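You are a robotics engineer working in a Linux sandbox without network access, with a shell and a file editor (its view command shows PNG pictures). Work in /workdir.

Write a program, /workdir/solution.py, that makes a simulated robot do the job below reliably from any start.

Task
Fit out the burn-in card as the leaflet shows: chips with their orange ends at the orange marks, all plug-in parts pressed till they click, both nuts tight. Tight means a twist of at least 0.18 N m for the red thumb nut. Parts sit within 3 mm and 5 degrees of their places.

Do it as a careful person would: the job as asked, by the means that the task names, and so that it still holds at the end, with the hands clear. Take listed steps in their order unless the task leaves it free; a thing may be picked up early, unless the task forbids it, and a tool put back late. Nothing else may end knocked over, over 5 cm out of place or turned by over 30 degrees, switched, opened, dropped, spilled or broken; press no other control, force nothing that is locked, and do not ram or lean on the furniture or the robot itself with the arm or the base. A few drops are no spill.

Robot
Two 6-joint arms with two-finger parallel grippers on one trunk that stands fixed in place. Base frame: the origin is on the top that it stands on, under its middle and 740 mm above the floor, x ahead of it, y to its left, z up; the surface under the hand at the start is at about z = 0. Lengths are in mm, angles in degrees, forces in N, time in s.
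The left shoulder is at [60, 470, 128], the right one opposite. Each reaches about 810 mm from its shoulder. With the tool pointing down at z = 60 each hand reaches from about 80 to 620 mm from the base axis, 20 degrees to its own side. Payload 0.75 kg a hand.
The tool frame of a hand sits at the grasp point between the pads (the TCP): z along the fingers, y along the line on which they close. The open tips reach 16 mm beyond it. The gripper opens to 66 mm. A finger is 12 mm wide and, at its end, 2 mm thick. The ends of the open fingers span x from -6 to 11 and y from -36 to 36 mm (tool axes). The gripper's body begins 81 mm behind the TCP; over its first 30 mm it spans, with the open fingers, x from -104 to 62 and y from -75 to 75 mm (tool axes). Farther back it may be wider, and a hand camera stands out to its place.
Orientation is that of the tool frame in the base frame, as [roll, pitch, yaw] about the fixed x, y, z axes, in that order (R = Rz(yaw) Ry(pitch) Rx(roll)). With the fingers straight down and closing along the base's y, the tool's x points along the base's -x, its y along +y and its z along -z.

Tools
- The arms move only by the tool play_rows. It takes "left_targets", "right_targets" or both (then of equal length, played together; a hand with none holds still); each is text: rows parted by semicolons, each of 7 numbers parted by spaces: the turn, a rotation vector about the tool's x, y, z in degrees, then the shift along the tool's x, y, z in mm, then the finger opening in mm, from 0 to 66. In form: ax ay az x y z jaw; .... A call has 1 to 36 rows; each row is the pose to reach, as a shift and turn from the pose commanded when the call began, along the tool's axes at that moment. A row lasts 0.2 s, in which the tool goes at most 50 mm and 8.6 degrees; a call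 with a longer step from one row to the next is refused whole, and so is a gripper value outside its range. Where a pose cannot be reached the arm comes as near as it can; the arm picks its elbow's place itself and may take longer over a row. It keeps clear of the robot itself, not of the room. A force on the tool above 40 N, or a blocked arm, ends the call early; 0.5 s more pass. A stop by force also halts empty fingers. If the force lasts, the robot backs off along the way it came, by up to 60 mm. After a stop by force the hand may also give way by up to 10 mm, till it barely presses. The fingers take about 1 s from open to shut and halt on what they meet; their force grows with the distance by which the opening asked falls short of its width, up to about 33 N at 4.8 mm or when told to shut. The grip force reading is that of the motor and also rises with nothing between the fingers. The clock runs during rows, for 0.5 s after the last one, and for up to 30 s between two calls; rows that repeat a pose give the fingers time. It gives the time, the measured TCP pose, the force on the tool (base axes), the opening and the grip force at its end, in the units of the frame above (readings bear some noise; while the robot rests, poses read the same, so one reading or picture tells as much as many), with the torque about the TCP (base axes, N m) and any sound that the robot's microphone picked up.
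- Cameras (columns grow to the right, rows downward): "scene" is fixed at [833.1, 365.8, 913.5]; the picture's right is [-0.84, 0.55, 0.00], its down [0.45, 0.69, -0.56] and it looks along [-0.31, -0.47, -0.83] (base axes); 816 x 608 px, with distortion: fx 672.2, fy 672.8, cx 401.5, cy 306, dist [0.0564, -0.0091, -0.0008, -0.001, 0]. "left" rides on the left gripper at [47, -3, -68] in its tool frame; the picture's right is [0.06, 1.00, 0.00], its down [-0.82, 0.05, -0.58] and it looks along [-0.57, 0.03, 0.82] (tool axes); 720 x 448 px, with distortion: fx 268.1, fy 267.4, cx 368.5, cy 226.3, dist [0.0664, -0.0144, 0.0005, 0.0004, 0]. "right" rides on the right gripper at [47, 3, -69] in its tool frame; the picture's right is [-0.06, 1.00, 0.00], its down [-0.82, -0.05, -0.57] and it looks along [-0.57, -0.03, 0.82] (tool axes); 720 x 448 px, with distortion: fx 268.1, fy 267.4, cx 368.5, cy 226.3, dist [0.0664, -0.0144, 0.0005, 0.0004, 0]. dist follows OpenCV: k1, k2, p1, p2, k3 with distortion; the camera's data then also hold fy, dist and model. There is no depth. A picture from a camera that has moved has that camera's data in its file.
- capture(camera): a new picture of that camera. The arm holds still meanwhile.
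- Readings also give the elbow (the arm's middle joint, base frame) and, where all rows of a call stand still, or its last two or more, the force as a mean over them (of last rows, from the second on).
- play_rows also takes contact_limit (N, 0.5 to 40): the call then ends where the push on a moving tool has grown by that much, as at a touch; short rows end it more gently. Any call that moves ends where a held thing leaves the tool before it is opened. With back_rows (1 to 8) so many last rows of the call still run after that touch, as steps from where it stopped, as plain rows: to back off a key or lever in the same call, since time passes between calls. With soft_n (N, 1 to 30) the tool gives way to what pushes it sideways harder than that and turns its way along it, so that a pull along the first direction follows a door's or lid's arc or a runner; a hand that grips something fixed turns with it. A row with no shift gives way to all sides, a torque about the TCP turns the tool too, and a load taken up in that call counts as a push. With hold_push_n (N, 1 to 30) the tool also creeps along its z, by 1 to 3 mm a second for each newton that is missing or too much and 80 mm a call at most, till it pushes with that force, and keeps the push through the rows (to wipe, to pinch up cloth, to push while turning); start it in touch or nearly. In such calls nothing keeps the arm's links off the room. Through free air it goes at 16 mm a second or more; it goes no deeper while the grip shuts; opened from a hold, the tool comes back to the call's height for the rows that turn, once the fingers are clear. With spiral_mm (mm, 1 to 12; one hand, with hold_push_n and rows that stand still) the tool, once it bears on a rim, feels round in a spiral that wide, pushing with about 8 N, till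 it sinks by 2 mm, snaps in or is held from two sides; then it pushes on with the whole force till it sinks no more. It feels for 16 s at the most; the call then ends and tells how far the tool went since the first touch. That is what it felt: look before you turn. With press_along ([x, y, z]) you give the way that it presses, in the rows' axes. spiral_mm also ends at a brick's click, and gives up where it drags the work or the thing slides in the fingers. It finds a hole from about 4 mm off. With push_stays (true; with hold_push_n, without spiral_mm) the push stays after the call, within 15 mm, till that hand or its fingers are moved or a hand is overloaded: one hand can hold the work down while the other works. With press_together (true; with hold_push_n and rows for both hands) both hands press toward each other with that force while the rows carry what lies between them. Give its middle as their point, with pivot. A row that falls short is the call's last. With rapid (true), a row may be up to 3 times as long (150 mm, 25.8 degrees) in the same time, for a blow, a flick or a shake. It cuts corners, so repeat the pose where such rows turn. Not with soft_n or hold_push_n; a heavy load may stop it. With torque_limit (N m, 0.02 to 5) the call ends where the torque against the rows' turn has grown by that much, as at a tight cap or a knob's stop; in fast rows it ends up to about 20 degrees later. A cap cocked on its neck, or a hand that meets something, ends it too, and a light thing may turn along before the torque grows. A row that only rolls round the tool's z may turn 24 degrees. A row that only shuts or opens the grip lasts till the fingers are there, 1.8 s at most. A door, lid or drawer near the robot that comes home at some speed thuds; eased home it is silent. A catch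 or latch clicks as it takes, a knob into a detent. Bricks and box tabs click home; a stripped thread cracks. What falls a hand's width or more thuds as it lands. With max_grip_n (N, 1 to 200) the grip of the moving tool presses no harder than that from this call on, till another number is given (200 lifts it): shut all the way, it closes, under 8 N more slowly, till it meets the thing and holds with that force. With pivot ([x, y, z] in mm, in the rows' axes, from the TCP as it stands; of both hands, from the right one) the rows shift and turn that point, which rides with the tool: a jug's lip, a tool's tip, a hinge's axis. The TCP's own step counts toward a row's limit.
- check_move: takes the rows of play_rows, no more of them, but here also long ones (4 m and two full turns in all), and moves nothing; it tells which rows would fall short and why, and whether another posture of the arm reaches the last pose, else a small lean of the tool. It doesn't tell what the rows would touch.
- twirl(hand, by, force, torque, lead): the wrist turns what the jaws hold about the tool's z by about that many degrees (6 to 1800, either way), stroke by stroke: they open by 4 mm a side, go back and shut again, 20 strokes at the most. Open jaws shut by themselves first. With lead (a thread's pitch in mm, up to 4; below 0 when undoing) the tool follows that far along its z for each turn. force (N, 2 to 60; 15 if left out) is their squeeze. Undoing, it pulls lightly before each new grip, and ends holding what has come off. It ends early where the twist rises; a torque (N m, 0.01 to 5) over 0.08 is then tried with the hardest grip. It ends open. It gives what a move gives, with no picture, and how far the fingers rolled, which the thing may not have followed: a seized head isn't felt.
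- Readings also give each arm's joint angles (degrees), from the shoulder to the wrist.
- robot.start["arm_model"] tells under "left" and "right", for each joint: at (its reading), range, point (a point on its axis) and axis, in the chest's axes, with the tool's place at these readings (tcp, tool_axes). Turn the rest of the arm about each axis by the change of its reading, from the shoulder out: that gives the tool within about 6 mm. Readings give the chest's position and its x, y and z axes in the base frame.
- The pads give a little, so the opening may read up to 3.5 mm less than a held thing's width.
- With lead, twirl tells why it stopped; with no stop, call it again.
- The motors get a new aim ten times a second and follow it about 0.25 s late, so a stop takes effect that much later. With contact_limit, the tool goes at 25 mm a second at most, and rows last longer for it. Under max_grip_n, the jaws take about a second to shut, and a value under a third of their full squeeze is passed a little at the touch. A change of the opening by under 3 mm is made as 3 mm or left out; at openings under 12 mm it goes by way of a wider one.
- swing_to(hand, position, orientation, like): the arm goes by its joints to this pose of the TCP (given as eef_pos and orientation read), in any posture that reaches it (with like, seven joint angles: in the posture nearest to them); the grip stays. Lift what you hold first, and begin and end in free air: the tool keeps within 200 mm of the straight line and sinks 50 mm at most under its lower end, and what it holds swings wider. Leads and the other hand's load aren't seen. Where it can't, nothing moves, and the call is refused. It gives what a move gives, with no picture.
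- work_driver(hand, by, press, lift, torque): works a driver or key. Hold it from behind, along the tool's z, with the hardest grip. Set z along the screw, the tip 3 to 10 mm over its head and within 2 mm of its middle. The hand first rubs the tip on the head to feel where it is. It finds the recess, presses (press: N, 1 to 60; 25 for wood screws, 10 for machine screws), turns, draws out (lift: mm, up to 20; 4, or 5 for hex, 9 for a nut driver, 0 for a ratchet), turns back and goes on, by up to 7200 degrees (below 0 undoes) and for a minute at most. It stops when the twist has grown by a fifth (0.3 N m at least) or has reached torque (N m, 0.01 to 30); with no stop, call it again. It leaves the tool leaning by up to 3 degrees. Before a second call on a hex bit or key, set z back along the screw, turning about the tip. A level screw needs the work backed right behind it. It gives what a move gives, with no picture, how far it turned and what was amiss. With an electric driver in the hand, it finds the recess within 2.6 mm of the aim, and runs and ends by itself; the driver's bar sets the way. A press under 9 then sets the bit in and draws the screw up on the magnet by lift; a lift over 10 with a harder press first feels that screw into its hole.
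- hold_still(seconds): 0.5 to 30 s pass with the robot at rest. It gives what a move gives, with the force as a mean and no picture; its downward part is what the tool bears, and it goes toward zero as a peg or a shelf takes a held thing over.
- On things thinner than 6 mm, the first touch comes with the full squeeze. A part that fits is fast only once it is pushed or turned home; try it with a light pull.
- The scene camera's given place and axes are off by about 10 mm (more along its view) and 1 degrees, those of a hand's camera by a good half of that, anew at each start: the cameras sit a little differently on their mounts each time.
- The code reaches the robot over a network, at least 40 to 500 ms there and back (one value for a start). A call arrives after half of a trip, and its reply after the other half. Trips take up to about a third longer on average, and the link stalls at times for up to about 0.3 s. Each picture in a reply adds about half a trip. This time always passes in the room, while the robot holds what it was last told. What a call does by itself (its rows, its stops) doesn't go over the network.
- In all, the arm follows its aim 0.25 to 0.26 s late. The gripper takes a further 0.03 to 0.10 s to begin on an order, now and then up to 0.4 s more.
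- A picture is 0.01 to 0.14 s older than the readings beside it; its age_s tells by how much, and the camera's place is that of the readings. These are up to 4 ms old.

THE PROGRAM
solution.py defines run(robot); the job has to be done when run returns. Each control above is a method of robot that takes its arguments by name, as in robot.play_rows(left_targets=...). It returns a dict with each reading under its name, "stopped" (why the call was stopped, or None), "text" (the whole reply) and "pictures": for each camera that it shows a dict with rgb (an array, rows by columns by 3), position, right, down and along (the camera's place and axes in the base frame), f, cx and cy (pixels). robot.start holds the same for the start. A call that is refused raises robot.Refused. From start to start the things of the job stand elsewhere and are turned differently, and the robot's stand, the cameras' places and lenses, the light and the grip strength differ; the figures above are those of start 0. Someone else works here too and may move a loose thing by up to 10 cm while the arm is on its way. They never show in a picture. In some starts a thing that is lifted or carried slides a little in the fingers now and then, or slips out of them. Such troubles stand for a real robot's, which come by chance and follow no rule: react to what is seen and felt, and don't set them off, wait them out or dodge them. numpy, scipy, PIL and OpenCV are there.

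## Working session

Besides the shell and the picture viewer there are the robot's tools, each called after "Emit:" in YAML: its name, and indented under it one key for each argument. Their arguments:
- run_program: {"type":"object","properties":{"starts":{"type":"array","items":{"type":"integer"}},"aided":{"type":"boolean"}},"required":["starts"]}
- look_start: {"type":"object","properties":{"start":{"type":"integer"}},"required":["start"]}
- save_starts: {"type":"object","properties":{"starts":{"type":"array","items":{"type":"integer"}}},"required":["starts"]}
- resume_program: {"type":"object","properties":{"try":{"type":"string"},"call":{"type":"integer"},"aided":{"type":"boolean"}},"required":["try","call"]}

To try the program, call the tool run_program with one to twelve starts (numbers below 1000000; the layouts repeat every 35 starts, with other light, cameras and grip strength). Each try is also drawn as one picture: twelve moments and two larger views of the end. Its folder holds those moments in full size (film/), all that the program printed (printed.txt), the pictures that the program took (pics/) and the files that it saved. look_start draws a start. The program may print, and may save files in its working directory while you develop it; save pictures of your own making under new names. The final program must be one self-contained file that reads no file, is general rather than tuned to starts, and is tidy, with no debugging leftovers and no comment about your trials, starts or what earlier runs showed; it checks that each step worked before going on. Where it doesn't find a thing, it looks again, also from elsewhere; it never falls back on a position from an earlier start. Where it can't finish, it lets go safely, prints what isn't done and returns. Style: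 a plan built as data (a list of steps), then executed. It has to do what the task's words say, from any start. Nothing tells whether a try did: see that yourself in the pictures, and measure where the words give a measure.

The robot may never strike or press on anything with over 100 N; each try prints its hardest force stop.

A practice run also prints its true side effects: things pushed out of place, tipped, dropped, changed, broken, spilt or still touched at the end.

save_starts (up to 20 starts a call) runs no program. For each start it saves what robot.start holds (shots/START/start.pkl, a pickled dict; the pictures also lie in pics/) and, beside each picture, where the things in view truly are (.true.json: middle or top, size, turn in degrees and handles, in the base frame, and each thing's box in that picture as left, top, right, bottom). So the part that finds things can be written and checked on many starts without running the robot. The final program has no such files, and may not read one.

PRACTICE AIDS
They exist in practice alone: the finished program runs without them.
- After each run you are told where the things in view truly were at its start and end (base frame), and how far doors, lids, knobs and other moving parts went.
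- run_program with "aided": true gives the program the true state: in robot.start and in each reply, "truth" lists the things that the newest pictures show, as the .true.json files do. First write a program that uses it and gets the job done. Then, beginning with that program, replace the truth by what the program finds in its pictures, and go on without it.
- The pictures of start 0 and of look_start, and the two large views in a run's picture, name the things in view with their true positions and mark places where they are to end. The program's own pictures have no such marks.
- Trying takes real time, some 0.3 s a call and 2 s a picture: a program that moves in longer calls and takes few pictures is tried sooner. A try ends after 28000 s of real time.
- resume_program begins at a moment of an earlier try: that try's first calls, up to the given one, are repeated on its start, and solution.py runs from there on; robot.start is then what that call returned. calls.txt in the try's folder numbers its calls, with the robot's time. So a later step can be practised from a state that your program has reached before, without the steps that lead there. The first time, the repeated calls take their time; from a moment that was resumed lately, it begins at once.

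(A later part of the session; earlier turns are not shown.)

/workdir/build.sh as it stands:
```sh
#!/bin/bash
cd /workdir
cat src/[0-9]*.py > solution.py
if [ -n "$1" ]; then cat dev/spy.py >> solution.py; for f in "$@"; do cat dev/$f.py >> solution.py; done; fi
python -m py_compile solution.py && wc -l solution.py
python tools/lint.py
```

```bash
cd /workdir; cat src/80_bench.py src/82_looking.py
```

```text
# ---------------------------------------------------------------- the workplace

LEVEL = np.cos(np.radians(4))


class Bench:
    """The robot and all that it knows about its table. The card's pose anchors the frame of every measurement."""

    def __init__(self, robot):
        self.robot = robot
        self.arms = {side: Arm(robot, side) for side in ("left", "right")}
        self.card = self.leaflet = self.table = self.scene_pose = self.active = None
        self.trays, self.parts, self.fixtures = [], [], []
        self.lost = []  # where parts have gone missing
        self.card_lost = False
        self.done = set()  # names of steps

    def space(self, without=None):
        solids = card_solids(self.card) + leaflet_solids(self.leaflet) + self.fixtures
        solids += [solid for tray in self.trays for solid in tray_solids(*tray)]
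        solids += [part.solid() for part in self.parts if part is not without]
        ring = carry(turn(2, np.arange(0, 360, 30)), [X])[:, 0]
        bases = [arm.model.base()[:3, 3] * (1, 1, 0) + radius * ring + top * Z
                 for arm in self.arms.values() for radius, top in ((104, 25), (78, 170))]
        return Space(solids, bases)

    def places(self, part, anyhow=False):
        """Poses in which a part can be set down for a new grasp: on flat ground, with room around it."""
        kind, (x, y), space = part.kind, self.card[:2, 3], self.space(part)
        rests = [np.eye(4)]
        if kind is not BAR and (anyhow or not kind.squat or part.pose[2, 2] < -.5):
            rests += [turn(axis, angle) for axis in range(1 + anyhow) for angle in (90, -90)]
        room, count, spacing = (20, 300, 15) if kind is BAR else (kind.size[:2].max() / 2 + 13, 20, 70)
        poses = resting_poses(kind, space.open_spots((x - 220, y - 400), (x + 120, y + 400), room, count, spacing), rests)
        poses = poses[space.above(carry(poses, kind.rims.only(slice(None, None, 3)).points), 9) > -9.5]
        return (poses[:100, None] @ kind.equals[:2]).reshape(-1, 4, 4) if kind is BAR else poses

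    def seats(self, kind):
        """The poses in which a part would stand if it fell into one of its free places, either way round."""
        seats = [shift(0, 0, step.rim / 2 * (step.action is plug_in)) @ self.card @ step.seat @ turn(2, yaw)
                 for step in PLAN if step.kind is kind and step.name not in self.done for yaw in (0, 180)]
        return np.reshape(seats, (-1, 4, 4))

    def fitted(self, site):
        for part in self.parts:
            if part.site == site:
                return part
        raise Mishap(f"nothing is fitted at {site}")

    def forget(self, part):
        """Notes that a part is no longer where it was."""
        self.parts.remove(part)
        self.done.discard(part.site)
        self.lost.append(part.pose[:3, 3])

    def move_card(self, pose):
        """Notes that the card stands elsewhere now, with all that is on it."""
        for part in self.parts:
            if self.on_card(part.pose[:3, 3]):
                part.pose = level(pose) @ inv(self.card) @ part.pose
        self.card = level(pose)

    def find_card_again(self):
        self.use(None)
        fit = find_card(self.scene(), .4)
        if fit is None:
            raise Mishap("the card is not to be seen")
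        self.move_card(fit.pose)
        self.card_lost = False

    def clear_view(self):
        """Lifts both hands off the table's middle before anything on it is known."""
        for arm in self.arms.values():
            arm.aim = arm.q - 8 * SHOULDER
            arm.regain_aim()
            arm.travel(arm.parked, Space([block(shift(250, 0, 100), (300, 700, 200))]))

    def scene(self):
        view = View(self.robot.capture(camera="scene")["pictures"]["scene"])
        view.pose = view.pose if self.scene_pose is None else self.scene_pose
        return view

    def take_bearings(self):
        view = self.scene()
        fit = find_card(view, .55)
        if fit is None:
            raise Mishap("the card is not to be seen")
        sight = fit.pose[:3, 3] - view.eye
        self.card = level(shift(-sight * fit.pose[2, 3] / sight[2]) @ fit.pose)
        view.pose = self.scene_pose = self.card @ inv(fit.pose) @ view.pose
        self.leaflet, self.trays, self.table = find_leaflet(view), find_trays(view), find_table(view, self.card)
        if self.leaflet is None:
            raise Mishap("the leaflet is not to be seen")

    def use(self, side):
        """Gives one arm the table to itself, or parks both."""
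        for arm in self.arms.values():
            if arm.side != side and not arm.parks(arm.q):
                arm.travel(arm.parked, self.space())
        self.active = self.arms.get(side)
        return self.active

    def learn_fingers(self, arm, view):
        """Finds where the camera sits on the hand."""
        edges = finger_edges(view.opening)
        bare = view.unmasked(arm.model.mount())
        starts = shift(steps_around(6) if not arm.model.finger_sights else np.zeros((1, 3)))
        radii = (3, 2) if arm.model.finger_sights else (16, 10, 6, 4, 3, 2)
        fit = best_fit([bare], lambda eye: edges, starts, [6, 6, 6, .6, .6, .6], radii, .9, least=6., prior=np.eye(4))
        if fit.hits >= 48:
            arm.model.add_fingers(bare, fit)
            arm.place_view(view)

    def learn_card(self, arm, view):
        """Improves an arm's calibration by a picture of the card. Gives the fit, or None where it is poor."""
        known = len(arm.model.card_sights)
        turns = steps_around(3, (3, 3, 0) if known < 2 else (1, 1, 0) if known < 6 else (0, 0, 0))
        starts = [view.pose @ twist([0, 0, 0, *step]) @ inv(view.pose) @ self.card for step in turns]
        radii, spread = ((14, 10, 6, 4, 3, 2, 2), [30, 30, 30, 6, 6, 6]) if known < 6 else ((5, 3, 2, 2), [4, 4, 4, 1, 1, 1])
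        fit = best_fit([view], card_edges, starts, spread, radii, .8)
        if fit.share < .65 or fit.hits < 60:
            return None
        arm.model.add_card(view.q, view, fit, self.card)
        arm.place_view(view)
        return fit

    def calibrate(self, side, count=9):
        """Shows the card to a hand's camera from postures that differ as much as they can."""
        arm, space = self.use(side), self.space()
        target = carry(self.card, (0, 40 * np.sign(arm.shoulder[1]), BOARD_Z))
        visited = []
        while len(arm.model.card_sights) < count:
            if len(visited) > 2 * count:
                raise Mishap(f"the {side} camera does not make out the card")
            settled = len(arm.model.card_sights) >= 3
            options = [arm.viewpoints(target, distance, (0, 15, 30, 45), space, 25 if settled else 55)
                       for distance in (200, 260, 330)]
            q, sights = (np.vstack(column) for column in zip(*options))
            novelty = np.min([np.linalg.norm((q - old) * (2, 2, 1, 1, 1, .4), axis=1) for old in visited], 0) if visited else 0
            visited.append(q[np.argmax(novelty * (.3 + settled) - 60 * sights[:, 2] - .15 * np.abs(q - arm.q).max(1))])
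            arm.travel(visited[-1], space, OPEN if len(visited) % 3 else 30., 20 if settled else 45)
            view = arm.capture()
            self.learn_fingers(arm, view)
            self.learn_card(arm, view)

    def floor(self, point):
        """The height of the card, the tray or the table under a point."""
        in_tray = any((np.abs(carry(inv(pose), point))[:2] < np.array(size) / 2).all() for pose, size in self.trays)
        return BOARD_Z if self.on_card(point) else TRAY_FLOOR * in_tray

    def on_card(self, point):
        return (np.abs(carry(inv(self.card), point)) < np.array(CARD_SIZE) / 2)[:2].all()

    def on_table(self, point):
        """Whether a loose part may be at a point: not off the table, nor on the leaflet or an arm's base."""
        leaflet = carry(inv(self.leaflet), point)
        return (cv2.pointPolygonTest(self.table, tuple(point[:2]), True) > -5 and not (leaflet[0] < 0 and abs(leaflet[1]) < 210)
                and all(np.linalg.norm((point - arm.model.base()[:3, 3])[:2]) > 95 for arm in self.arms.values()))

    def unexplained(self, view):
        """A picture without the known things that might pass for a part. Whatever has colour may lie on a socket."""
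        walls = tray_solids(self.card, CARD_SIZE[:2], BOARD_Z)[:4]
        marks = [block(self.card @ shift(MARK[0], y, BOARD_Z), (*MARK[1:], 0)) for y in CHANNELS]
        known = walls + marks + self.fixtures + [part.solid() for part in self.parts] + [np.vstack(leaflet_solids(self.leaflet))]
        view = view.without(known, 2)
        view.free &= view.without(card_solids(self.card)[1:], 2).free | (view.likeness("drab") < 30)
        return view

    def unobstructed(self, view, part):
        """A picture without the things that may hide a part, or blend with it."""
        middle, foot = part.pose[:3, 3], part.solid()[:, 2].min()
        solids = [np.vstack(leaflet_solids(self.leaflet))]
        if not self.on_card(middle) and self.on_card(view.at_height(view.project(middle * (1, 1, 0)), BOARD_Z)):
            solids.append(card_solids(self.card)[0])
        for other in self.parts:
            nearer = np.linalg.norm(other.pose[:3, 3] - view.eye) < np.linalg.norm(middle - view.eye)
            if other is not part and other.pose[2, 3] > foot and (nearer or other.kind.colour == part.kind.colour):
                solids.append(other.solid())
        return view.without(solids)

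    def missing(self):
        """How many parts of each kind are neither in sight nor in a hand."""
        known = [part.kind for part in self.parts] + [arm.part.kind for arm in self.arms.values() if arm.part]
        return {kind: kind.count - known.count(kind) for kind in KINDS if known.count(kind) < kind.count}

    def at_rest(self, kind, pose):
        """A measured pose, set level on the table or a tray if it nearly is so."""
        up, floor = upward(pose), self.floor(pose[:3, 3])
        if kind.flips and pose[2, 2] < -.5:
            pose = pose @ turn(0, 180)
        lowest = kind.solid(pose)[:, 2].min()
        if up[2] < LEVEL or kind is BAR:
            return shift(0, 0, max(0, -lowest)) @ pose
        pose = nudge(pose, [0, 0, 0, *np.degrees(np.cross(up, Z))])
        return kind.set_on(pose, floor) if lowest < floor + 2.5 else pose


# ---------------------------------------------------------------- looking for parts

PLAUSIBLE, CONVINCING = .5, .62  # merits
LABEL_CONTRAST = .04
SHARP = .7  # pixels a millimetre that it takes to tell a plain face from a labelled one


def look_at(bench, target, distance, rate):
    """Takes a picture of a point, along the line of sight that `rate` likes best among the free ones."""
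    space, options = bench.space(), []
    for arm, farther in itertools.product(bench.arms.values(), (0, 50, 120)):
        q, sights = arm.viewpoints(target, distance + farther, (0, 15, 30, 45, 55), space, 16)
        if len(q):
            hidden = space.above(target - sights[:, None] * np.arange(35, distance, 8)[:, None], 0) < 0
            scores = rate(sights) - hidden - np.abs(q - arm.q).max(1) / 700 - farther / 200 - .2 * (arm is not bench.active)
            options.append((scores.max(), arm, q[scores.argmax()]))
    if not options:
        raise Mishap("no hand can bring its camera there")
    _, arm, q = max(options, key=lambda option: option[0])
    bench.use(arm.side).travel(q, space, OPEN)
    return arm.capture()


def look_anew(bench, target, distance, views, faces=np.zeros((0, 3))):
    """Adds a picture of a point from another side, which shows as many faces with these normals as it can."""
    def rate(sights):
        stale = sum(ramp(sights @ unit(target - old.eye), .6, 1) for old in views)
        return ramp(-sights @ faces.T, .25, .65).sum(1) - (1 if views else 4) * np.abs(sights[:, 2] + .83) - stale

    views.append(look_at(bench, target, distance, rate))


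def refit(bench, part, views):
    """Fits a part to pictures: from where it is thought to be, and from scratch unless that is beyond doubt. Gives the merit."""
    kind, space = part.kind, bench.space(part)
    views = [bench.unobstructed(view, part) for view in views]
    pose = fit_part(views, kind, part.pose, [4, 4, 2, 3, 3, 6], (8, 5, 3, 2)).pose
    pose = fit_part(views, kind, slide_bar(views, pose, 60) if kind is BAR else pose, [3, 3, 2, 3, 3, 4]).pose
    score = merit(views, kind, pose) - doubt(kind, pose, space)
    if kind is not BAR and not (part.oriented and score > CONVINCING):
        rival, elsewhere = locate(views, kind, part.pose[:3, 3], space, bench.seats(kind))
        if rival > score + .02:
            score, pose, part.oriented = rival, elsewhere, False
    LOG.append(dict(tag="refit", kind=kind.name, was=part.pose, pose=pose, score=float(score), count=len(views), tilt=0. if pose is None else float(np.degrees(np.arccos(min(1, upward(pose)[2]))))))
    part.pose = pose if score > PLAUSIBLE else part.pose
    return score


def confirm(bench, part, views):
    """Measures a part from close by, adding to the pictures till they leave no doubt. Tells whether it is there."""
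    if part.kind is BAR:
        for _ in range(2):
            ends = carry(part.pose, [-100 * X, 100 * X])
            views[:] = [look_at(bench, end, 170, lambda sights: -4 * sights[:, 2]) for end in ends]
            score = refit(bench, part, views)
            if np.linalg.norm(ends.mean(0) - part.pose[:3, 3]) < 25:
                break
        return score > PLAUSIBLE
    for count, enough in enumerate((CONVINCING, CONVINCING, PLAUSIBLE)):
        look_anew(bench, part.pose[:3, 3], 135, views)
        if count or part.oriented:
            score = refit(bench, part, views)
            if score > enough and (count or part.oriented and upward(part.pose)[2] > LEVEL):
                return True
            if count and score < PLAUSIBLE / 2:
                break
    return False


def orient(bench, part, views):
    """Looks at a part from more sides till it is clear which face is its top. Tells whether it has become clear."""
    kind, tops = part.kind, part.kind.tops()
    while not part.oriented and (kind.label or kind.marks):
        bare = [bench.unobstructed(view, part) for view in views]
        poses = [fit_edges([view], kind.edges, part.pose, (1.5, 1.5, 1, .5, .5, 1), (3, 2), least=4.).pose for view in bare]
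        sharpness, contrast = np.array([max(label_contrast(view, kind, pose @ top) for view, pose in zip(bare, poses))
                                        for top in tops]).T
        LOG.append(dict(tag="label", kind=kind.name, sharpness=sharpness.copy(), contrast=contrast.copy()))
        unseen, normals = sharpness < SHARP, (part.pose @ tops)[:, :3, 2]
        sideways = unseen & (normals[:, 2] > -.7)
        part.oriented = (contrast * ~unseen).max() > LABEL_CONTRAST
        if part.oriented or not sideways.any() or len(views) > 3 + unseen.sum():
            top = tops[np.argmax(contrast * ~unseen if part.oriented else unseen)]
            part.pose = fit_part(bare, kind, part.pose @ top, [2, 2, 2, 2, 2, 2]).pose
            return part.oriented or unseen.sum() == 1 or (unseen.any() and not sideways.any())
        look_anew(bench, part.pose[:3, 3], 135, views, normals[sideways])
    part.oriented = part.oriented or kind is BAR or part.pose[2, 2] > LEVEL
    return True


def inspect(bench, part):
    """Makes sure of where a part lies and, as far as it can, of how. Tells whether its top is known."""
    views = []
    if not confirm(bench, part, views):
        bench.forget(part)
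        raise Mishap(f"the {part.kind.name} is not where it was")
    check_neighbours(bench, views[-1], part)
    known = orient(bench, part, views)
    part.pose = bench.at_rest(part.kind, part.pose)
    return known


def candidates(bench, views, kinds):
    """Parts of some kinds, all of one colour, that the pictures may show; each with its merit."""
    space, tried = bench.space(), []
    for seat in bench.seats(BAR)[:BAR in kinds]:  # there it would blend with the heat sinks
        if (score := merit(showing(views, seat[:3, 3], 3), BAR, seat)) > .8 * PLAUSIBLE:
            yield score, Part(BAR, seat)
    for view in views:
        for point in seeds(bench.unexplained(view), kinds[0].colour, bench.floor):
            ray = unit(point - view.eye)
            if not bench.on_table(point) or any(np.linalg.norm(np.cross(old - point, ray)) < reach for old, reach in tried):
                continue
            tried.append((point, 7))
            for kind in kinds:
                clear = [bench.unobstructed(one, Part(kind, shift(point))) for one in views]
                score, pose = locate_bar(clear, point) if kind is BAR else locate(clear, kind, point, space, bench.seats(kind))
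                LOG.append(dict(tag="cand", kind=kind.name, point=point, score=score, pose=pose))
                if score > .8 * PLAUSIBLE:
                    tried += [(spot, 20 if score > CONVINCING else 8) for spot in Part(kind, pose).core()]
                    yield score - .1 * (len(showing(views, point, 2)) == 1), Part(kind, pose)


def recognise(bench, views):
    """Adds the missing parts that the pictures show, the most convincing and largest first. Doubtful ones get a closer look."""
    groups = [[kind for kind in bench.missing() if kind is BAR]]
    groups += [[kind for kind in bench.missing() if kind.colour == colour and kind is not BAR]
               for colour in dict.fromkeys(kind.colour for kind in KINDS)]
    found = [candidate for kinds in groups if kinds for candidate in candidates(bench, views, kinds)]
    refuted = []
    for score, part in sorted(found, key=lambda item: -item[0] - .06 * np.log(item[1].kind.size.prod())):
        rivals = bench.parts + [other for other in refuted if other.kind is part.kind]
        if part.kind in bench.missing() and len(refuted) < 8 and not any(part.overlaps(other) for other in rivals):
            bench.parts.append(part)
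            if (score < CONVINCING or part.kind is BAR) and not confirm(bench, part, []):
                refuted.append(bench.parts.pop())
            LOG.append(dict(tag="note", what="found", kind=part.kind.name, at=part.pose[:3, 3], score=100 * float(score), kept=part in bench.parts))


def survey(bench):
    """Looks over both trays, quarter by quarter."""
    for tray, _ in sorted(bench.trays, key=lambda tray: tray[0][1, 3]):
        for x, y in ((-70, -70), (80, -70), (80, 70), (-70, 70)):
            towards = unit(-tray[:3, :2] @ (x, y) / 250 - Z)
            yield look_at(bench, carry(tray, (x, y, 10)), 250, lambda sights: 3 * sights @ towards)


def blobs(bench, view):
    """Points at which a picture shows the colour of a missing part, likeliest first."""
    view = bench.unexplained(view)
    found = [[point for point in seeds(view, colour, bench.floor) if bench.on_table(point)]
             for colour in dict.fromkeys(kind.colour for kind in bench.missing())]
    return [point for rank in itertools.zip_longest(*found) for point in rank if point is not None]


def hiding_places(bench):
    """Where to look for missing parts: where one was lost, where the scene camera sees its colour, and all around the card."""
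    yield from bench.lost
    bench.use(None)
    yield from blobs(bench, bench.scene())[:8]
    yield from filter(bench.on_table, bench.card[:3, 3] + steps_around(140, (1, 3, 0)))


def search(bench):
    """Looks about till no part is missing."""
    looked, places = [], hiding_places(bench)
    while bench.missing() and (target := next(places, None)) is not None:
        target = target * (1, 1, 0) + (bench.floor(target) + 15) * Z
        if all(np.linalg.norm(target - old) > 50 for old in looked):
            looked.append(target)
            views = [look_at(bench, target, 230, lambda sights: -2 * sights[:, 2])]
            while len(views) < 3 and blobs(bench, views[0]):
                look_anew(bench, target, 230, views)
            recognise(bench, views)
    bench.lost = []


def measure(bench, part, view, spread=(1.5, 1.5, 1, .5, .5, 2)):
    """The pose of a known part by one picture, or None where it is not there."""
    view = bench.unobstructed(view, part)
    fits = [fit_part([view], part.kind, part.pose, spread, (8, 5, 3, 2)),
            fit_edges([view], part.kind.edges, part.pose, spread, (4, 3, 2, 2), least=4.)]
    fit = max(fits, key=lambda fit: fit.hits)
    colours = agreement(view, part.kind, fit.pose)
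    LOG.append(dict(tag="measure", kind=part.kind.name, was=part.pose, pose=fit.pose, hits=[(f.hits, f.seen) for f in fits], agree=colours or 0))
    if fit.seen < 10:
        return part.pose
    coloured = colours is None or colours > .42 * part.kind.clarity
    return fit.pose if fit.share > (.45 if coloured else .68) else None


def check_neighbours(bench, view, part):
    """Makes sure that the other loose parts which a picture should show well are still there."""
    for other in [other for other in bench.parts if other is not part and not other.site and other.kind is not BAR]:
        clear, middle = bench.unobstructed(view, other), other.pose[:3, 3]
        if match(clear, other.kind, other.pose[None])[1][0] > .8 and np.linalg.norm(middle - view.eye) < 230:
            if measure(bench, other, view, (3, 3, 2, 1, 1, 4)) is None:
                other.oriented = False
                if locate([clear], other.kind, middle, bench.space(other), bench.seats(other.kind))[0] < PLAUSIBLE:
                    bench.forget(other)
    if bench.lost:
        raise Mishap("a part is not where it was")
```

```bash
cd /workdir; cat src/85_handling.py src/88_nuts.py src/90_plan.py; cat dev/full.py; cat tools/lib.py
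```

```text
# ---------------------------------------------------------------- picking up and setting down


def centred(hold, grasp):
    """A part's pose in the hand once the pads have squared and centred it, given the grasp that was meant."""
    slide = offset(inv(grasp), hold)
    return nudge(inv(grasp), slide * (1, 0, 1, 0, 1, 0))


def descend(arm, tool, up, depth, point=TIP):
    """Takes a point of the tool down along `up` to a pose, in stages that are short enough for the shoulder's arc.

    Gives how far it has stayed above it.
    """
    stray = depth * np.linalg.norm(unit(arm.slopes(point)[:3, 1]) + up)
    for height in np.linspace(depth, 0, int(stray / 2.4) + 2)[1:]:
        goal = shift(height * up) @ tool
        arm.trim(goal, point, .6)
        if arm.lower(carry(goal, point)[2], point) > 2.5:
            break
    return arm.height(point) - carry(tool, point)[2]


def pick(bench, part, move):
    """Takes a part, aiming by a last look at it."""
    arm, up = bench.use(move.arm.side), upward(part.pose)
    arm.travel(arm.model.joints(shift(HOVER * up) @ part.pose @ move.grasp), bench.space(), OPEN)
    view = arm.capture()
    check_neighbours(bench, view, part)
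    if (seen := measure(bench, part, view)) is None:
        part.oriented = False
        raise Mishap(f"the {part.kind.name} is not where it was")
    tool = seen @ move.grasp
    depth = part.kind.solid(seen)[:, 2].max() - carry(tool, finger_points(0))[:, 2].min()
    arm.approach(tool, TIP, depth + 4, move.width + GAPE)
    left = descend(arm, tool, up, depth)
    if left < -1.5:
        arm.hang(carry(tool, TIP)[2], TIP)
    LOG.append(dict(tag="note", what="pick", error=offset(tool @ shift(TIP), arm.tool @ shift(TIP)), depth=depth))
    if left > 2.5:
        part.oriented = False
        raise Mishap(f"the fingers met something beside the {part.kind.name}")
    arm.grip(0)
    if not -5 < arm.width - move.width < 2.5:
        arm.grip(max(arm.width, move.width) + GAPE)
        part.oriented = False
        raise Mishap(f"the fingers did not close on the {part.kind.name} as they should")
    arm.part, arm.held_width, arm.clicked = part, move.width, False
    arm.grasped = arm.hold = centred(inv(arm.tool) @ seen, move.grasp)
    bench.parts.remove(part)
    if part.kind is BAR and 12 < seen[2, 3] < 30 and not bench.fixtures:
        bench.fixtures.append(BAR.solid(shift(0, 0, -BAR.size[2]) @ seen))  # its supports
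    arm.glide(shift(HOVER * up) @ tool, 12)


def sight_hold(bench, arm, view):
    """Measures how the part sits between the fingers. It is taken to have slid only where that fits clearly better."""
    kind, tool = arm.part.kind, arm.tool
    if arm.width < arm.held_width - 5:
        raise Mishap(f"the {kind.name} has slipped out of the fingers")
    part = Part(kind, tool @ arm.hold)
    view = view.unmasked(view.pose).without([other.solid() for other in bench.parts if other.may_hide(part, view.eye)], 4)
    axes = np.kron(np.eye(2), tool[:3, :3])

    def fit(hold, spread):
        found = fit_edges([view], kind.edges, tool @ hold, axes @ np.diag(spread) ** 2 @ axes.T, (4, 3, 2, 2), least=4.)
        if kind is BAR:  # from the hand, its ends show too poorly to tell a slide along it
            found.pose = found.pose @ shift(X * (carry(inv(found.pose) @ tool, TIP) - carry(inv(arm.grasped), TIP)))
        return found

    slides = [(x, 0, z, 0, angle, 0) for x, z, angle in steps_around(1, (4, 4, 5)) * (2.5, 2.5, 1.5 if kind is BAR else 5)]
    holds = nudge(arm.grasped, np.array(slides))
    likeliest = np.argsort(-match(view, kind, tool @ holds)[0])[:8]
    held = fit(arm.grasped, [1.5, .5, 1.5, .5, 1, .5])
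    slid = max((fit(hold, [2, .5, 2, .5, 4, .5]) for hold in [arm.grasped, *holds[likeliest]]),
               key=lambda fit: fit.hits * fit.share - .2 * np.linalg.norm(offset(tool @ arm.grasped, fit.pose)))
    LOG.append(dict(tag="hold", kind=kind.name, was=arm.grasped, hold=inv(tool) @ held.pose, slid=inv(tool) @ slid.pose, tool=tool, hits=[(f.hits, f.seen) for f in (held, slid)]))
    if slid.hits > 1.15 * held.hits + 3 and slid.share > max(held.share + .15, .45):
        arm.grasped = arm.hold = inv(tool) @ slid.pose
    else:
        arm.hold = inv(tool) @ held.pose if held.share > .35 else arm.grasped


def sight_card(bench, arm, view, card):
    """Where the card stands by a picture from close by, in the arm's own reckoning; as it was last known, if it is hidden."""
    solids = [part.solid() for part in bench.parts] + ([arm.part.kind.solid(arm.tool @ arm.hold)] if arm.part else [])
    views = [view.without(solids)]
    fit = fit_edges(views, card_edges, card, [1.5, 1.5, 1.5, .3, .3, .4], (7, 5, 3, 2, 2))
    if fit.seen < 16:
        return card
    if fit.share < .55:
        starts = [card @ shift(x, y, 0) @ turn(2, yaw / 3) for x, y, yaw in steps_around(7, (2, 2, 1))]
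        fit = best_fit(views, card_edges, starts, [6, 6, 1.5, .3, .3, 2], (10, 7, 5, 3, 2, 2), .65)
    LOG.append(dict(tag="cardfit", pose=fit.pose, hits=fit.hits, seen=fit.seen))
    if fit.share < .5 or fit.hits < 8:
        bench.card_lost = True
        raise Mishap("the card is not where it was")
    if (np.array(apart(level(fit.pose), bench.card)) > (3.5, 1)).any():
        bench.move_card(fit.pose)
    return fit.pose


def foot_of(arm):
    """The middle of the held part's lower face, in the tool's frame."""
    pose = arm.tool @ arm.hold
    up = upward(pose)
    return carry(inv(arm.tool), pose[:3, 3] + up * ((arm.part.kind.solid(pose) - pose[:3, 3]) @ up).min())


def bring(bench, arm, place, height):
    """Carries the held part to some height over a place."""
    arm.travel(arm.model.joints(shift(0, 0, height) @ place @ inv(arm.hold)), bench.space())


def let_go(bench, arm, pose):
    """Opens the fingers and lifts the hand off the part, which is left at that pose."""
    part = arm.part
    arm.relax()
    arm.grip(arm.held_width + GAPE - 2)
    arm.part, part.pose = None, pose
    bench.parts.append(part)
    with contextlib.suppress(Mishap):  # the next travel begins by lifting, too
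        arm.rise(HOVER - 5, 8)
    return part


def set_down(bench, arm, place):
    """Stands the held part on the table or a tray."""
    bring(bench, arm, place, HOVER)
    sight_hold(bench, arm, arm.capture())
    tool, foot = place @ inv(arm.hold), foot_of(arm)
    arm.approach(tool, foot, 6)
    arm.trim(tool, foot, 1.2)
    left = arm.lower(carry(tool, foot)[2] - 5, foot) - 5
    LOG.append(dict(tag="down", error=offset(tool, arm.tool), left=left))
    if left > 6:
        raise Mishap(f"something lies where the {arm.part.kind.name} was to be set down")
    return let_go(bench, arm, shift(offset(tool, arm.tool)[:3] * (1, 1, 0)) @ place)


def put_aside(bench, arm):
    """Sets the held part down wherever the hand can do so most easily, or at worst where it came from."""
    part, space, origin = arm.part, bench.space(), arm.part.pose
    sight_hold(bench, arm, arm.capture())
    pose = arm.tool @ arm.hold
    places = np.vstack([origin[None], bench.places(Part(part.kind, pose), anyhow=True)])
    grasp = Grasps(inv(arm.hold)[None], np.array([arm.held_width]), np.zeros(1))
    for lift in (0, 4, 10):
        costs = hold_costs(arm, space, shift(0, 0, lift) @ places, grasp, .25)[:, 0]
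        costs += apart(pose, places)[0] / 400 + (places[:, 2, 2] < .5) * (.3 + part.kind.squat)
        costs[0] += 5
        if np.isfinite(costs).any():
            return set_down(bench, arm, places[costs.argmin()])
    raise Mishap(f"there is nowhere to set the {part.kind.name} down")


def clear_away(bench, part, pose):
    """Moves an inspected part well away from a pose. Tells whether a hand could."""
    places = bench.places(part, anyhow=True)
    move = plan_move(list(bench.arms.values()), bench.space(part), part, places[apart(pose, places)[0] > 120], [], .25)
    if move:
        pick(bench, part, move)
        set_down(bench, move.arm, move.place)
    return bool(move)


def loose_parts(bench, pose):
    """The parts that are not fitted yet, nearest to a pose first."""
    return sorted((part for part in bench.parts if not part.site), key=lambda part: apart(part.pose, pose)[0])


def fetch(bench, kind, seat):
    """Brings a loose part into a hand in a grasp that suits a seat. Gives the arm, and the seat as that grasp turns it."""
    for part in loose_parts(bench, bench.card @ seat)[::-1]:
        if part.kind is not kind and bench.on_card(part.pose[:3, 3]):
            inspect(bench, part)
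            clear_away(bench, part, bench.card)
    loose = [part for part in loose_parts(bench, bench.card @ seat) if part.kind is kind]
    if not loose:
        raise Mishap(f"the {kind.name} is not to be found")
    loose = [part for part in loose if bench.on_card(part.pose[:3, 3])] or loose
    for part in loose:
        for _ in range(7):
            if not inspect(bench, part):
                if clear_away(bench, part, part.pose):
                    continue
                break
            goals = bench.card @ seat @ kind.equals
            moves = (plan_move(list(bench.arms.values()), bench.space(part), part, goals, bench.places(part, anyhow), 1.)
                     for anyhow in (False, True))
            move = next(filter(None, moves), None)
            LOG.append(dict(tag="move", kind=kind.name, pose=part.pose, move=move and (move.arm.side, move.grasp, move.width, move.place, move.final, move.cost)))
            if move is None:
                break
            pick(bench, part, move)
            if move.final:
                return move.arm, inv(bench.card) @ move.place
            set_down(bench, move.arm, move.place)
    for part in loose_parts(bench, loose[0].pose)[1:3]:
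        if part.kind is not BAR and apart(part.pose, loose[0].pose)[0] < 100:
            inspect(bench, part)
            if clear_away(bench, part, loose[0].pose):
                break
    raise Mishap(f"no hand can get at the {kind.name}")


# ---------------------------------------------------------------- turning the nuts

ROLL = np.eye(6)[5]
STROKE = (-160., 160.)  # of the wrist's roll
FREE_TURN = 1900.  # brings a nut to just over the bar; with both there, the bar stays level as they are tightened
TIGHT = .38  # N m at the wrist, whose own friction takes up to a quarter of that
AXLE = TIP * Z  # the point between the fingertips that the roll leaves in place
AXLE_HEIGHT = 79.  # there upright pads cover a nut all its way down, and clear the bar


def stand_over(bench, nut):
    """Sets open fingers around a nut on its stud, as upright as an arm can, with the wrist's roll on the stud's axis."""
    lean, azimuth = (v.ravel() for v in np.meshgrid(np.arange(0, 21, 2), np.arange(0, 360, 20)))
    stances = shift(.3 * lean[:, None] * Z) @ turn(2, azimuth) @ turn(1, 180 + lean) @ shift(-AXLE)
    stud, space, options = (*STUDS[nut.site], AXLE_HEIGHT), bench.space(nut), []
    for arm in bench.arms.values():
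        q = arm.model.joints(shift(carry(bench.card, stud)) @ stances) * (1 - ROLL)
        for k in np.nonzero(within_limits(q, 4))[0]:
            options.append((lean[k] + 20 * stretch(q[k]) + 8 * ramp(q[k, 4], 30, 8), arm, q[k]))
    for _, arm, q in sorted(options, key=lambda option: option[0]):
        frames = arm.model.frames(q + np.arange(0, 360, 30)[:, None] * ROLL)
        if (space.clearance(frames, finger_points(NUT.size[0] + GAPE)[:1], 0) > 0).all():
            break
    else:
        raise Mishap("no hand can stand over the nut")
    arm, q = bench.use(arm.side), q + STROKE[0] * ROLL
    stance = shift(-carry(bench.card, stud)) @ arm.model.tool(q)
    arm.travel(q - 6 * SHOULDER, bench.space(), OPEN)
    tool = shift(carry(sight_card(bench, arm, arm.capture(), bench.card), stud)) @ stance
    LOG.append(dict(tag="note", what="stance", side=arm.side, q=q, lean=np.degrees(np.arccos(np.clip(-tool[2, 2], -1, 1)))))
    arm.approach(tool, AXLE, 22, NUT.size[0] + GAPE)
    if descend(arm, tool, Z, 18, AXLE) > 4:
        raise Mishap("the fingers met something beside the nut")
    return arm, tool


def astray(arm, tool):
    """Whether the fingertips are too far from where a stance has them."""
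    error = carry(arm.tool, AXLE) - carry(tool, AXLE)
    LOG.append(dict(tag="note", what="axle", error=error))
    return np.linalg.norm(error[:2]) > 2 or not -3.5 < error[2] < 2.5


def clasp(bench, arm, tool, nut, squeeze):
    """Winds the open hand back for a stroke, and shuts it on the nut."""
    wind(arm, STROKE[0])
    for tries in range(6):
        if not astray(arm, tool):
            break
        arm.hang(carry(tool, AXLE)[2], AXLE)
        if tries or astray(arm, tool):
            arm.trim(tool, AXLE, .6, 0.)
    else:
        raise Mishap("the hand does not keep its place at the nut")
    arm.grip(0, squeeze)
    if abs(arm.width - NUT.size[0]) > 5:
        if arm.width < NUT.size[0] / 2 and not nut.turned:
            bench.forget(nut)
        unhand(arm)
        raise Mishap("the fingers did not close on the nut as they should")


def wind(arm, angle):
    """Rolls the wrist's aim to an angle. Gives the twist that is left in the joint, in N m."""
    arm.play([np.where(ROLL, angle, arm.aim)], rest=1)
    return np.radians(arm.aim - arm.q - arm.lag(arm.q, True))[5] * arm.STIFFNESS[5]


def unhand(arm):
    arm.play([np.where(ROLL, arm.q, arm.aim)])
    arm.grip(NUT.size[0] + GAPE - 2)


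def run_down(bench, step):
    """Turns a nut down its stud, with a grip so light that it slips if the nut meets the bar early."""
    nut = bench.fitted(step.after)
    while nut.turned < FREE_TURN:
        arm, tool = stand_over(bench, nut)
        while nut.turned < FREE_TURN and arm.aim_known:
            clasp(bench, arm, tool, nut, 4)
            with contextlib.suppress(Mishap):
                wind(arm, min(STROKE[1], STROKE[0] + FREE_TURN - nut.turned + 20))
            nut.turned += max(arm.q[5] - STROKE[0], 120)
            LOG.append(dict(tag="note", what="stroke", width=arm.width, turned=nut.turned))
            unhand(arm)
        arm.rise(HOVER, 8)


def tighten(bench, step):
    """Turns a nut on in short steps, with the hardest grip, till it takes the full twist; and sees that it is down."""
    nut = bench.fitted(step.after)
    arm, tool = stand_over(bench, nut)
    for _ in range(10):
        clasp(bench, arm, tool, nut, 200)
        twists = [0.]
        while twists[-1] < TIGHT and arm.aim[5] < STROKE[1]:
            onward = np.clip(45 * (TIGHT + .1 - twists[-1]), 4, 20) if len(twists) > 1 else 8
            twists.append(wind(arm, min(arm.aim[5] + onward, STROKE[1])))
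        clear_of_bar = arm.height(AXLE) > carry(tool, AXLE)[2] - 5
        LOG.append(dict(tag="note", what="twists", twists=np.round(twists, 2).tolist(), error=carry(arm.tool, AXLE) - carry(tool, AXLE)))
        unhand(arm)
        if twists[-1] >= TIGHT and clear_of_bar:
            break
    else:
        raise Mishap("the nut does not get tight")
    arm.rise(HOVER, 8)
    nut.pose = bench.card @ step.seat
    off = sight_seat(bench, arm, arm.capture(), nut, step.seat)
    if off is not None and off[2] > 3:
        raise Mishap("the nut binds before it is down")


# ---------------------------------------------------------------- the plan

TRIES = 8  # for each step


@dataclass(eq=False)
class Step:
    """One line of the plan."""
    name: str
    action: callable
    kind: Kind = None
    seat: np.ndarray = None  # the pose of the fitted part in the card's frame
    rim: float = 0.  # how high over its seat the part meets what keeps it in place
    after: str = None  # the step whose work this one finishes

    def __str__(self):
        return f"{self.kind.name} at {self.name}" if self.kind else self.name


def seat_of(kind, place, foot, yaw=0):
    return shift(*place[:2], BOARD_Z + foot - kind.foot) @ turn(2, yaw)


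def plugging(name, kind, foot=1.4, yaw=0):
    return Step(name, plug_in, kind, seat_of(kind, SOCKETS[name], foot, yaw), SOCKETS[name][4] - foot)


def laying(name, kind, place, foot, rim, yaw=0):
    """The heights of the part's foot and of the rim count from the board."""
    return Step(name, lay_on, kind, seat_of(kind, place, foot, yaw), rim - foot)


def find_bearings(bench, _):
    bench.clear_view()
    bench.take_bearings()


def calibrate(bench, step):
    bench.calibrate(step.name.split()[1])


def find_all(bench, _):
    recognise(bench, list(survey(bench)))
    search(bench)


PLAN = [
    Step("find the card", find_bearings),
    Step("calibrate left arm", calibrate),
    Step("calibrate right arm", calibrate),
    Step("find the parts", find_all),
    *[plugging(name, CHIP, foot=.7) for name in ("U1", "U2", "U3", "U4")],
    *[laying(f"the top of {name}", SINK, SOCKETS[name], 10.4, 15.5) for name in ("U1", "U2", "U3", "U4")],
    Step("check the heat sinks", check_sinks),
    laying("the studs", BAR, np.mean(list(STUDS.values()), 0), 38.4, STUD_TOP - BOARD_Z, yaw=90),
    *[laying(name, NUT, place, 55.4, STUD_TOP - BOARD_Z) for name, place in STUDS.items()],
    *[Step(f"run the nut at {name} down", run_down, after=name) for name in ("S1", "S2")],
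    *[Step(f"{verb} the nut at {name}", tighten, seat=seat_of(NUT, STUDS[name], 48.4), after=name)
      for verb in ("tighten", "retighten") for name in ("S2", "S1")],
    plugging("R1", YELLOW_LOAD),
    plugging("R2", RED_LOAD),
    plugging("R3", WHITE_LOAD),
    plugging("R4", BLUE_LOAD),
    plugging("F1", FUSE, yaw=90),
    plugging("F2", FUSE, yaw=90),
    plugging("K1", RELAY, yaw=90),
    plugging("J1", PLUG),
    plugging("J2", PLUG),
]


def free_hands(bench):
    """Gets the hands empty and into free air."""
    arm = max(bench.arms.values(), key=lambda arm: (bool(arm.part), arm is bench.active))
    if arm.part:
        arm.relax()
        arm.grip(0)
        if arm.width < arm.held_width - 5:
            bench.lost.append((arm.tool @ arm.hold)[:3, 3])
            arm.part = None
    elif 10 < arm.width < OPEN - 5 and arm.jaw < arm.width - 3:
        arm.grip(arm.width + GAPE)
    if carry(arm.tool, TIP)[2] < STUD_TOP + 20:
        arm.rise(HOVER, 8)
    if bench.card_lost:
        bench.find_card_again()
    if arm.part:
        put_aside(bench, bench.use(arm.side))


def recover(bench):
    """Makes ready for another try."""
    if "find the card" in bench.done:
        free_hands(bench)
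    if "find the parts" in bench.done:
        search(bench)


def withdraw(bench):
    """Sets down whatever is held, and parks both hands."""
    for _ in range(TRIES * ("find the card" in bench.done)):
            free_hands(bench)
            bench.use(None)
            return


def run(robot):
    bench, mishaps, troubled = Bench(robot), collections.Counter(), False
    while (undone := [step for step in PLAN if step.name not in bench.done]) and mishaps[undone[0]] < TRIES:
        step = undone[0]
        try:
            if troubled:
                recover(bench)
            troubled = False
            step.action(bench, step)
            bench.done.add(step.name)
        except Exception as mishap:  # whatever it is, the hands have to be freed
            print(f"{step}: {mishap}")
            mishaps[step], troubled = mishaps[step] + 1, True
    withdraw(bench)
    print("Not done: " + "; ".join(map(str, undone)) if undone else "The card is fitted out.")
SKIP = ()
DROPS = {}
if os.path.exists("/workdir/drops.txt"): DROPS = eval(open("/workdir/drops.txt").read())
RNG = np.random.default_rng(0); DROP = [0.]
_follow = Arm.follow
def drop_follow(self, path, speed, jaw=None):
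    if self.part and sys._getframe(1).f_code.co_name == "travel" and len(path) > 20 and RNG.random() < DROP[0]:
        k = int(len(path) * min(1, .3 + .85 * RNG.random()))
        _follow(self, path[:k], speed, jaw); trace("FORCED DROP", self.part.kind.name, (self.tool @ self.hold)[:3, 3], carry(inv(BENCH[0].card), (self.tool @ self.hold)[:3, 3]))
        self.play([self.aim], self.width + 14, rest=2); raise Mishap("forced drop")
    return _follow(self, path, speed, jaw)
Arm.follow = drop_follow
def run(robot):
    global RNG
    t0 = time.time(); bench, mishaps, troubled, failed = begin(robot), collections.Counter(), False, []
    name = os.getcwd().split("start")[-1]; trace(os.getcwd(), sys.argv, [k for k in robot.start if "eef" not in k][:30])
    key = round(robot.start["left_eef_pos"][0] + robot.start["right_eef_pos"][1]); RNG = np.random.default_rng(abs(key)); DROP[0] = DROPS.get(key, DROPS.get(key + 1, DROPS.get(key - 1, DROPS.get("all", 0.)))); trace("key", key, DROP)
    try:
        while undone := [step for step in PLAN if step.name not in bench.done and step not in failed and step.name not in SKIP]:
            step = undone[0]
            try:
                if troubled: checkpoint(bench, "recover"); recover(bench)
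                troubled = False
                checkpoint(bench, str(step))
                step.action(bench, step)
                bench.done.add(step.name)
            except Exception as mishap:
                if not isinstance(mishap, (Mishap, robot.Refused)): traceback.print_exc(file=TRACE); print("CRASH")
                print(SPY.n, step.name[-6:], str(mishap).replace("stopped: stopped in row", "")[:64]); trace("MISHAP", mishap)
                mishaps[step], troubled = mishaps[step] + (str(mishap) != "forced drop"), True
                if mishaps[step] >= 4: failed.append(step)
                if len(failed) > 1 or SPY.t > 4300: break
        withdraw(bench)
    except Exception:
        traceback.print_exc(file=TRACE); print(traceback.format_exc()[-300:])
    checkpoint(bench, "end"); print("FAILED" if failed else "ok", [s.name for s in failed], "calls", SPY.n, "sim %d real %d cpu %d" % (SPY.t, time.time() - t0, time.process_time()))
import glob,pickle,json,sys,os,time
LOG=[]
for _f in sorted(glob.glob('/workdir/src/[0-9]*.py')): exec(compile(open(_f).read(),_f,'exec'))
np.set_printoptions(precision=2,suppress=True,linewidth=200)
def shot(i): return pickle.load(open(f'/workdir/shots/{i}/start.pkl','rb'))
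def truth(i):
    seen={}
    for c in ['scene','left','right']:
        for th in json.load(open(f'/workdir/shots/{i}/pics/000_{c}.true.json'))['things']: seen[(th['name'],tuple(th['centre']))]=th
    return list(seen.values())
def save(name,im): cv2.imwrite('/workdir/view/'+name+'.png',np.ascontiguousarray(im[:,:,::-1]))
def tile(T,n):
    T=list(T)
    while len(T)%n: T.append(T[0]*0)
    return np.vstack([np.hstack(T[i:i+n]) for i in range(0,len(T),n)])
def dots(im,uv,col=(255,0,0),s=1,r=1):
    for u in np.reshape(uv,(-1,2)):
        if np.abs(u).max()<3000: cv2.circle(im,(int(((u[0]+.5)*s-.5)*16),int(((u[1]+.5)*s-.5)*16)),int(16*r),col,-1,cv2.LINE_AA,4)
    return im
def reading(r,side):
    T=shift(r[side+'_eef_pos']); T[:3,:3]=Rotation.from_euler('xyz',r[side+'_orientation'],degrees=True).as_matrix(); return T
SH={'left':np.array([60,470,128.]),'right':np.array([60,-470,128.])}
def logview(d):
    v=View(dict(rgb=cv2.imdecode(d['jpg'],1),right=X,down=Y,along=Z,position=X,f=d['focal'][0],fy=d['focal'][1],cx=d['centre'][0],cy=d['centre'][1],dist=d['dist'])); v.pose=d['pose'].copy(); v.free=cv2.imdecode(d['free'],0); return v
def records(path):
    with open(path,'rb') as f:
        while True:
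            try: yield pickle.load(f)
            except EOFError: return
def log(run,name='log'):
    L=list(records(f'/workdir/runs/{run}/{name}.pkl')); return L[0] if isinstance(L[0],list) else L
KN={k.name:k for k in KINDS}
def bench_at(room,d,card=None):
    b=Bench.__new__(Bench); b.card,b.leaflet,b.trays,b.table=(room['card'] if card is None else card),room['leaflet'],room['trays'],room['table']; b.fixtures=[]; b.lost=[]; b.done={s for n,p,s in d["parts"]}
    class A:
        part=None
        def __init__(s,y): s.model=s; s.y=y
        def base(s): return shift(60,s.y,128)
    b.arms={'left':A(470),'right':A(-470)}; b.parts=[Part(KN[n],p.copy(),False,s) for n,p,s in d['parts']]; return b
def draw(v,kind,poses,h=60,s=2.,centre=None,text=None):
    c=v.project(poses[0][:3,3] if centre is None else centre); o=np.clip(c.astype(int)-h,0,np.array(v.rgb.shape[1::-1])-2*h)
    im=cv2.resize(v.rgb[o[1]:o[1]+2*h,o[0]:o[0]+2*h],None,fx=s,fy=s,interpolation=cv2.INTER_CUBIC)
    for P,col in zip(poses,((255,255,0),(255,0,255),(0,255,0))):
        if P is not None: dots(im,v.project(kind.edges(carry(inv(P),v.eye)).moved(P).points)-o,col,s)
    if text: cv2.putText(im,text,(3,14),0,.45,(255,255,0),1)
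    return im
def restore(run,n):
    s=[s for _,s in records(f'/workdir/runs/{run}/states.pkl') if s['n']<=n][-1]; part=lambda p: p and Part(KN[p[0]],*p[1:])
    b=Bench.__new__(Bench); vars(b).update(s['bench'],robot=None,parts=[part(p) for p in s['parts']],arms={})
    for side,d in s['arms'].items():
        a=b.arms[side]=Arm.__new__(Arm); a.model=Calibration.__new__(Calibration); vars(a.model).update(d['model']); vars(a).update(d['rest'],robot=None,part=part(d['part']))
    b.active=b.arms.get(s['active']); return b
STEP={s.name:s for s in PLAN}
_restore=restore
def restore(run,n):
    b=_restore(run,n)
    for s,a in b.arms.items(): a.parked=np.array([25. if s=="left" else -25.,-20,95,0,100,0])
    return b
```

```bash
cd /workdir; ./build.sh full; ls runs | tail -15; cat dev/spy.py; grep -n "def without" -A16 src_bak022/30_view.py
```

```text
2669 solution.py
undefined {} attrs {'ravel': 712}
unused []
022_start6
022_start8
022_start9
023_start0
024_start13
024_start14
024_start15
024_start16
024_start18
024_start2
024_start20
024_start21
024_start22
024_start6
024_start8


# ================================================================ DEV
import os, pickle, sys, time, traceback
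np.set_printoptions(precision=1, suppress=True, linewidth=200)
TRACE = open("trace.txt", "w", buffering=1)
def trace(*a): print("%d %.0fs" % (SPY.n, SPY.t), *a, file=TRACE)
class Log:
    def __init__(s, name): s.f = open(name, "wb")
    def append(s, d):
        d.setdefault("n", SPY.n); pickle.dump(d, s.f); s.f.flush(); t = d.get("tag")
        ln = lambda T: np.degrees(np.arccos(np.clip(-T[2, 2], -1, 1)))
        if t == "move":
            m = d["move"]; trace("move", d["kind"], d["pose"][:3, 3], "z", d["pose"][:3, 2], *(("NONE",) if m is None else (m[0], "w%d" % m[2], carry(m[1], TIP), "%.0f>%.0f c%.1f" % (ln(d["pose"] @ m[1]), ln(m[3] @ m[1]), m[5]), "final" if m[4] else m[3][:3, 3])))
        elif t == "hold": trace("  hold", offset(d["was"], d["hold"]), offset(d["was"], d["slid"]), d["hits"])
        elif t == "refit": trace("  refit", d["kind"][:6], "n%d m%.2f tilt%.0f" % (d["count"], d["score"], d["tilt"]), d["pose"][:3, 3], "moved %.0f" % apart(d["was"], d["pose"])[0])
        elif t == "cardfit": trace("  card", offset(BENCH[0].card, d["pose"]), d["hits"], d["seen"])
        elif t in ("line", "touch", "press", "down", "off", "label", "note"): trace("  " + t, *["%s=%s" % (k, round(v, 1) if isinstance(v, float) else np.round(v * 100) if k == "contrast" else v) for k, v in d.items() if k not in ("tag", "n")])
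class Spy:
    n = t = 0; truth = None
    def attach(s, robot):
        s.r = robot; s.start = robot.start; s.Refused = robot.Refused; s.truth = robot.start.get("truth")
    def __getattr__(s, name):
        def call(**k):
            r = getattr(s.r, name)(**k)
            s.n += 1
            s.last = r; s.truth = r.get("truth", s.truth); s.t = r.get("time", s.t)
            extra = [l for l in r["text"].split("\n") if l and not l.startswith(("left", "right", "time", "chest", "truth", "stops so far"))] if name != "capture" else []
            if extra: trace("TEXT", name, extra)
            if r.get("stopped"): trace("STOP", name, r["stopped"])
            return r
        return call
SPY = Spy(); LOG = Log("log.pkl"); CALLS = Log("calls.pkl")
_play = Arm.play
def spy_play(self, aims, jaw=None, rest=0, **o):
    q0 = self.q.copy()
    try: return _play(self, aims, jaw, rest, **o)
    finally: CALLS.append(dict(side=self.side, q0=q0, q=self.q.copy(), aims=np.array(aims), force=self.force, torque=SPY.last.get(self.side + "_wrist_torque"), width=self.width, extra=sys._getframe(1).f_code.co_name + "<" + sys._getframe(2).f_code.co_name + "<" + sys._getframe(3).f_code.co_name, tool=self.tool))
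Arm.play = spy_play
def keep(tag, view, **more):
    LOG.append(dict(tag=tag, jpg=cv2.imencode(".jpg", view.rgb, [cv2.IMWRITE_JPEG_QUALITY, 98, cv2.IMWRITE_JPEG_SAMPLING_FACTOR, cv2.IMWRITE_JPEG_SAMPLING_FACTOR_444])[1], pose=view.pose.copy(), free=cv2.imencode(".png", view.free)[1], focal=view.focal, centre=view.centre, dist=view.dist, **more))
_cap = Arm.capture
def spy_cap(self):
    q0 = self.q.copy(); v = _cap(self)
    keep("view", v, side=self.side, q=self.q.copy(), q0=q0, tool=self.tool, opening=v.opening, who=sys._getframe(1).f_code.co_name, who2=sys._getframe(2).f_code.co_name, who3=sys._getframe(3).f_code.co_name,
         parts=[(p.kind.name, p.pose.copy(), p.site) for p in BENCH[0].parts], held=self.part and (self.part.kind.name, self.grasped), truth=SPY.truth)
    return v
Arm.capture = spy_cap
_scene = Bench.scene
def spy_scene(b):
    v = _scene(b); keep("scene", v, who=sys._getframe(1).f_code.co_name, parts=[(p.kind.name, p.pose.copy(), p.site) for p in b.parts], truth=SPY.truth); return v
Bench.scene = spy_scene
BENCH = []
_bear = Bench.take_bearings
def spy_bear(b):
    _bear(b); LOG.append(dict(tag="room", card=b.card, leaflet=b.leaflet, trays=b.trays, table=b.table, scene=b.scene_pose, fixtures=b.fixtures, truth=SPY.truth))
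Bench.take_bearings = spy_bear
def state(b):
    part = lambda p: p and (p.kind.name, p.pose, p.oriented, p.site, p.seat, p.turned)
    return dict(n=SPY.n, parts=[part(p) for p in b.parts], active=b.active and b.active.side, bench={k: v for k, v in vars(b).items() if k not in ("robot", "arms", "parts", "active")},
                arms={s: dict(part=part(a.part), model=vars(a.model), rest={k: v for k, v in vars(a).items() if k not in ("robot", "part", "model")}) for s, a in b.arms.items()})
def restore(s, robot):
    K = {k.name: k for k in KINDS}; part = lambda p: p and Part(K[p[0]], *p[1:])
    b = Bench.__new__(Bench); vars(b).update(s["bench"], robot=robot, parts=[part(p) for p in s["parts"]], arms={})
    for side, d in s["arms"].items():
        a = b.arms[side] = Arm.__new__(Arm); a.model = Calibration.__new__(Calibration); vars(a.model).update(d["model"]); vars(a).update(d["rest"], robot=robot, part=part(d["part"]))
    b.active = b.arms.get(s["active"]); return b
STATES = open("states.pkl", "wb")
def checkpoint(b, name): pickle.dump((name, state(b)), STATES); STATES.flush(); trace("==", name)
def records(path):
    with open(path, "rb") as f:
        while True:
            try: yield pickle.load(f)
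            except EOFError: return
def begin(robot):
    SPY.attach(robot)
    if os.path.exists("/workdir/resume.txt") and robot.start["time"] > 0:
        name, n = open("/workdir/resume.txt").read().split()
        s = [s for _, s in records(f"/workdir/runs/{name}/states.pkl") if s["n"] == int(n)][-1]; b = restore(s, SPY); SPY.n = s["n"]
        LOG.append(dict(tag="room", card=b.card, leaflet=b.leaflet, trays=b.trays, table=b.table, scene=b.scene_pose, truth=None))
    else: b = Bench(SPY)
    BENCH.append(b); return b
85:    def without(self, solids, margin=0):
86-        """The same picture with the pixels of these solids left out, and so many more around them."""
87-        view = copy.copy(self)
88-        view.free = self.free.copy()
89-        for solid in solids:
90-            if carry(inv(self.pose), solid)[:, 2].min() > 5:
91-                cv2.fillConvexPoly(view.free, self.outline(solid), 0, shift=4)
92-                cv2.polylines(view.free, [self.outline(solid)], True, 0, 2 * margin + 1, shift=4)
93-        return view
94-
95-    def likeness(self, colour):
96-        if not self.colours:
97-            self.colours.update(colour_maps(self.smooth))
98-        return self.colours[colour]
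99-
100-    def tinted(self, colour):
101-        """The same picture in grey, bright where it has that colour."""
```

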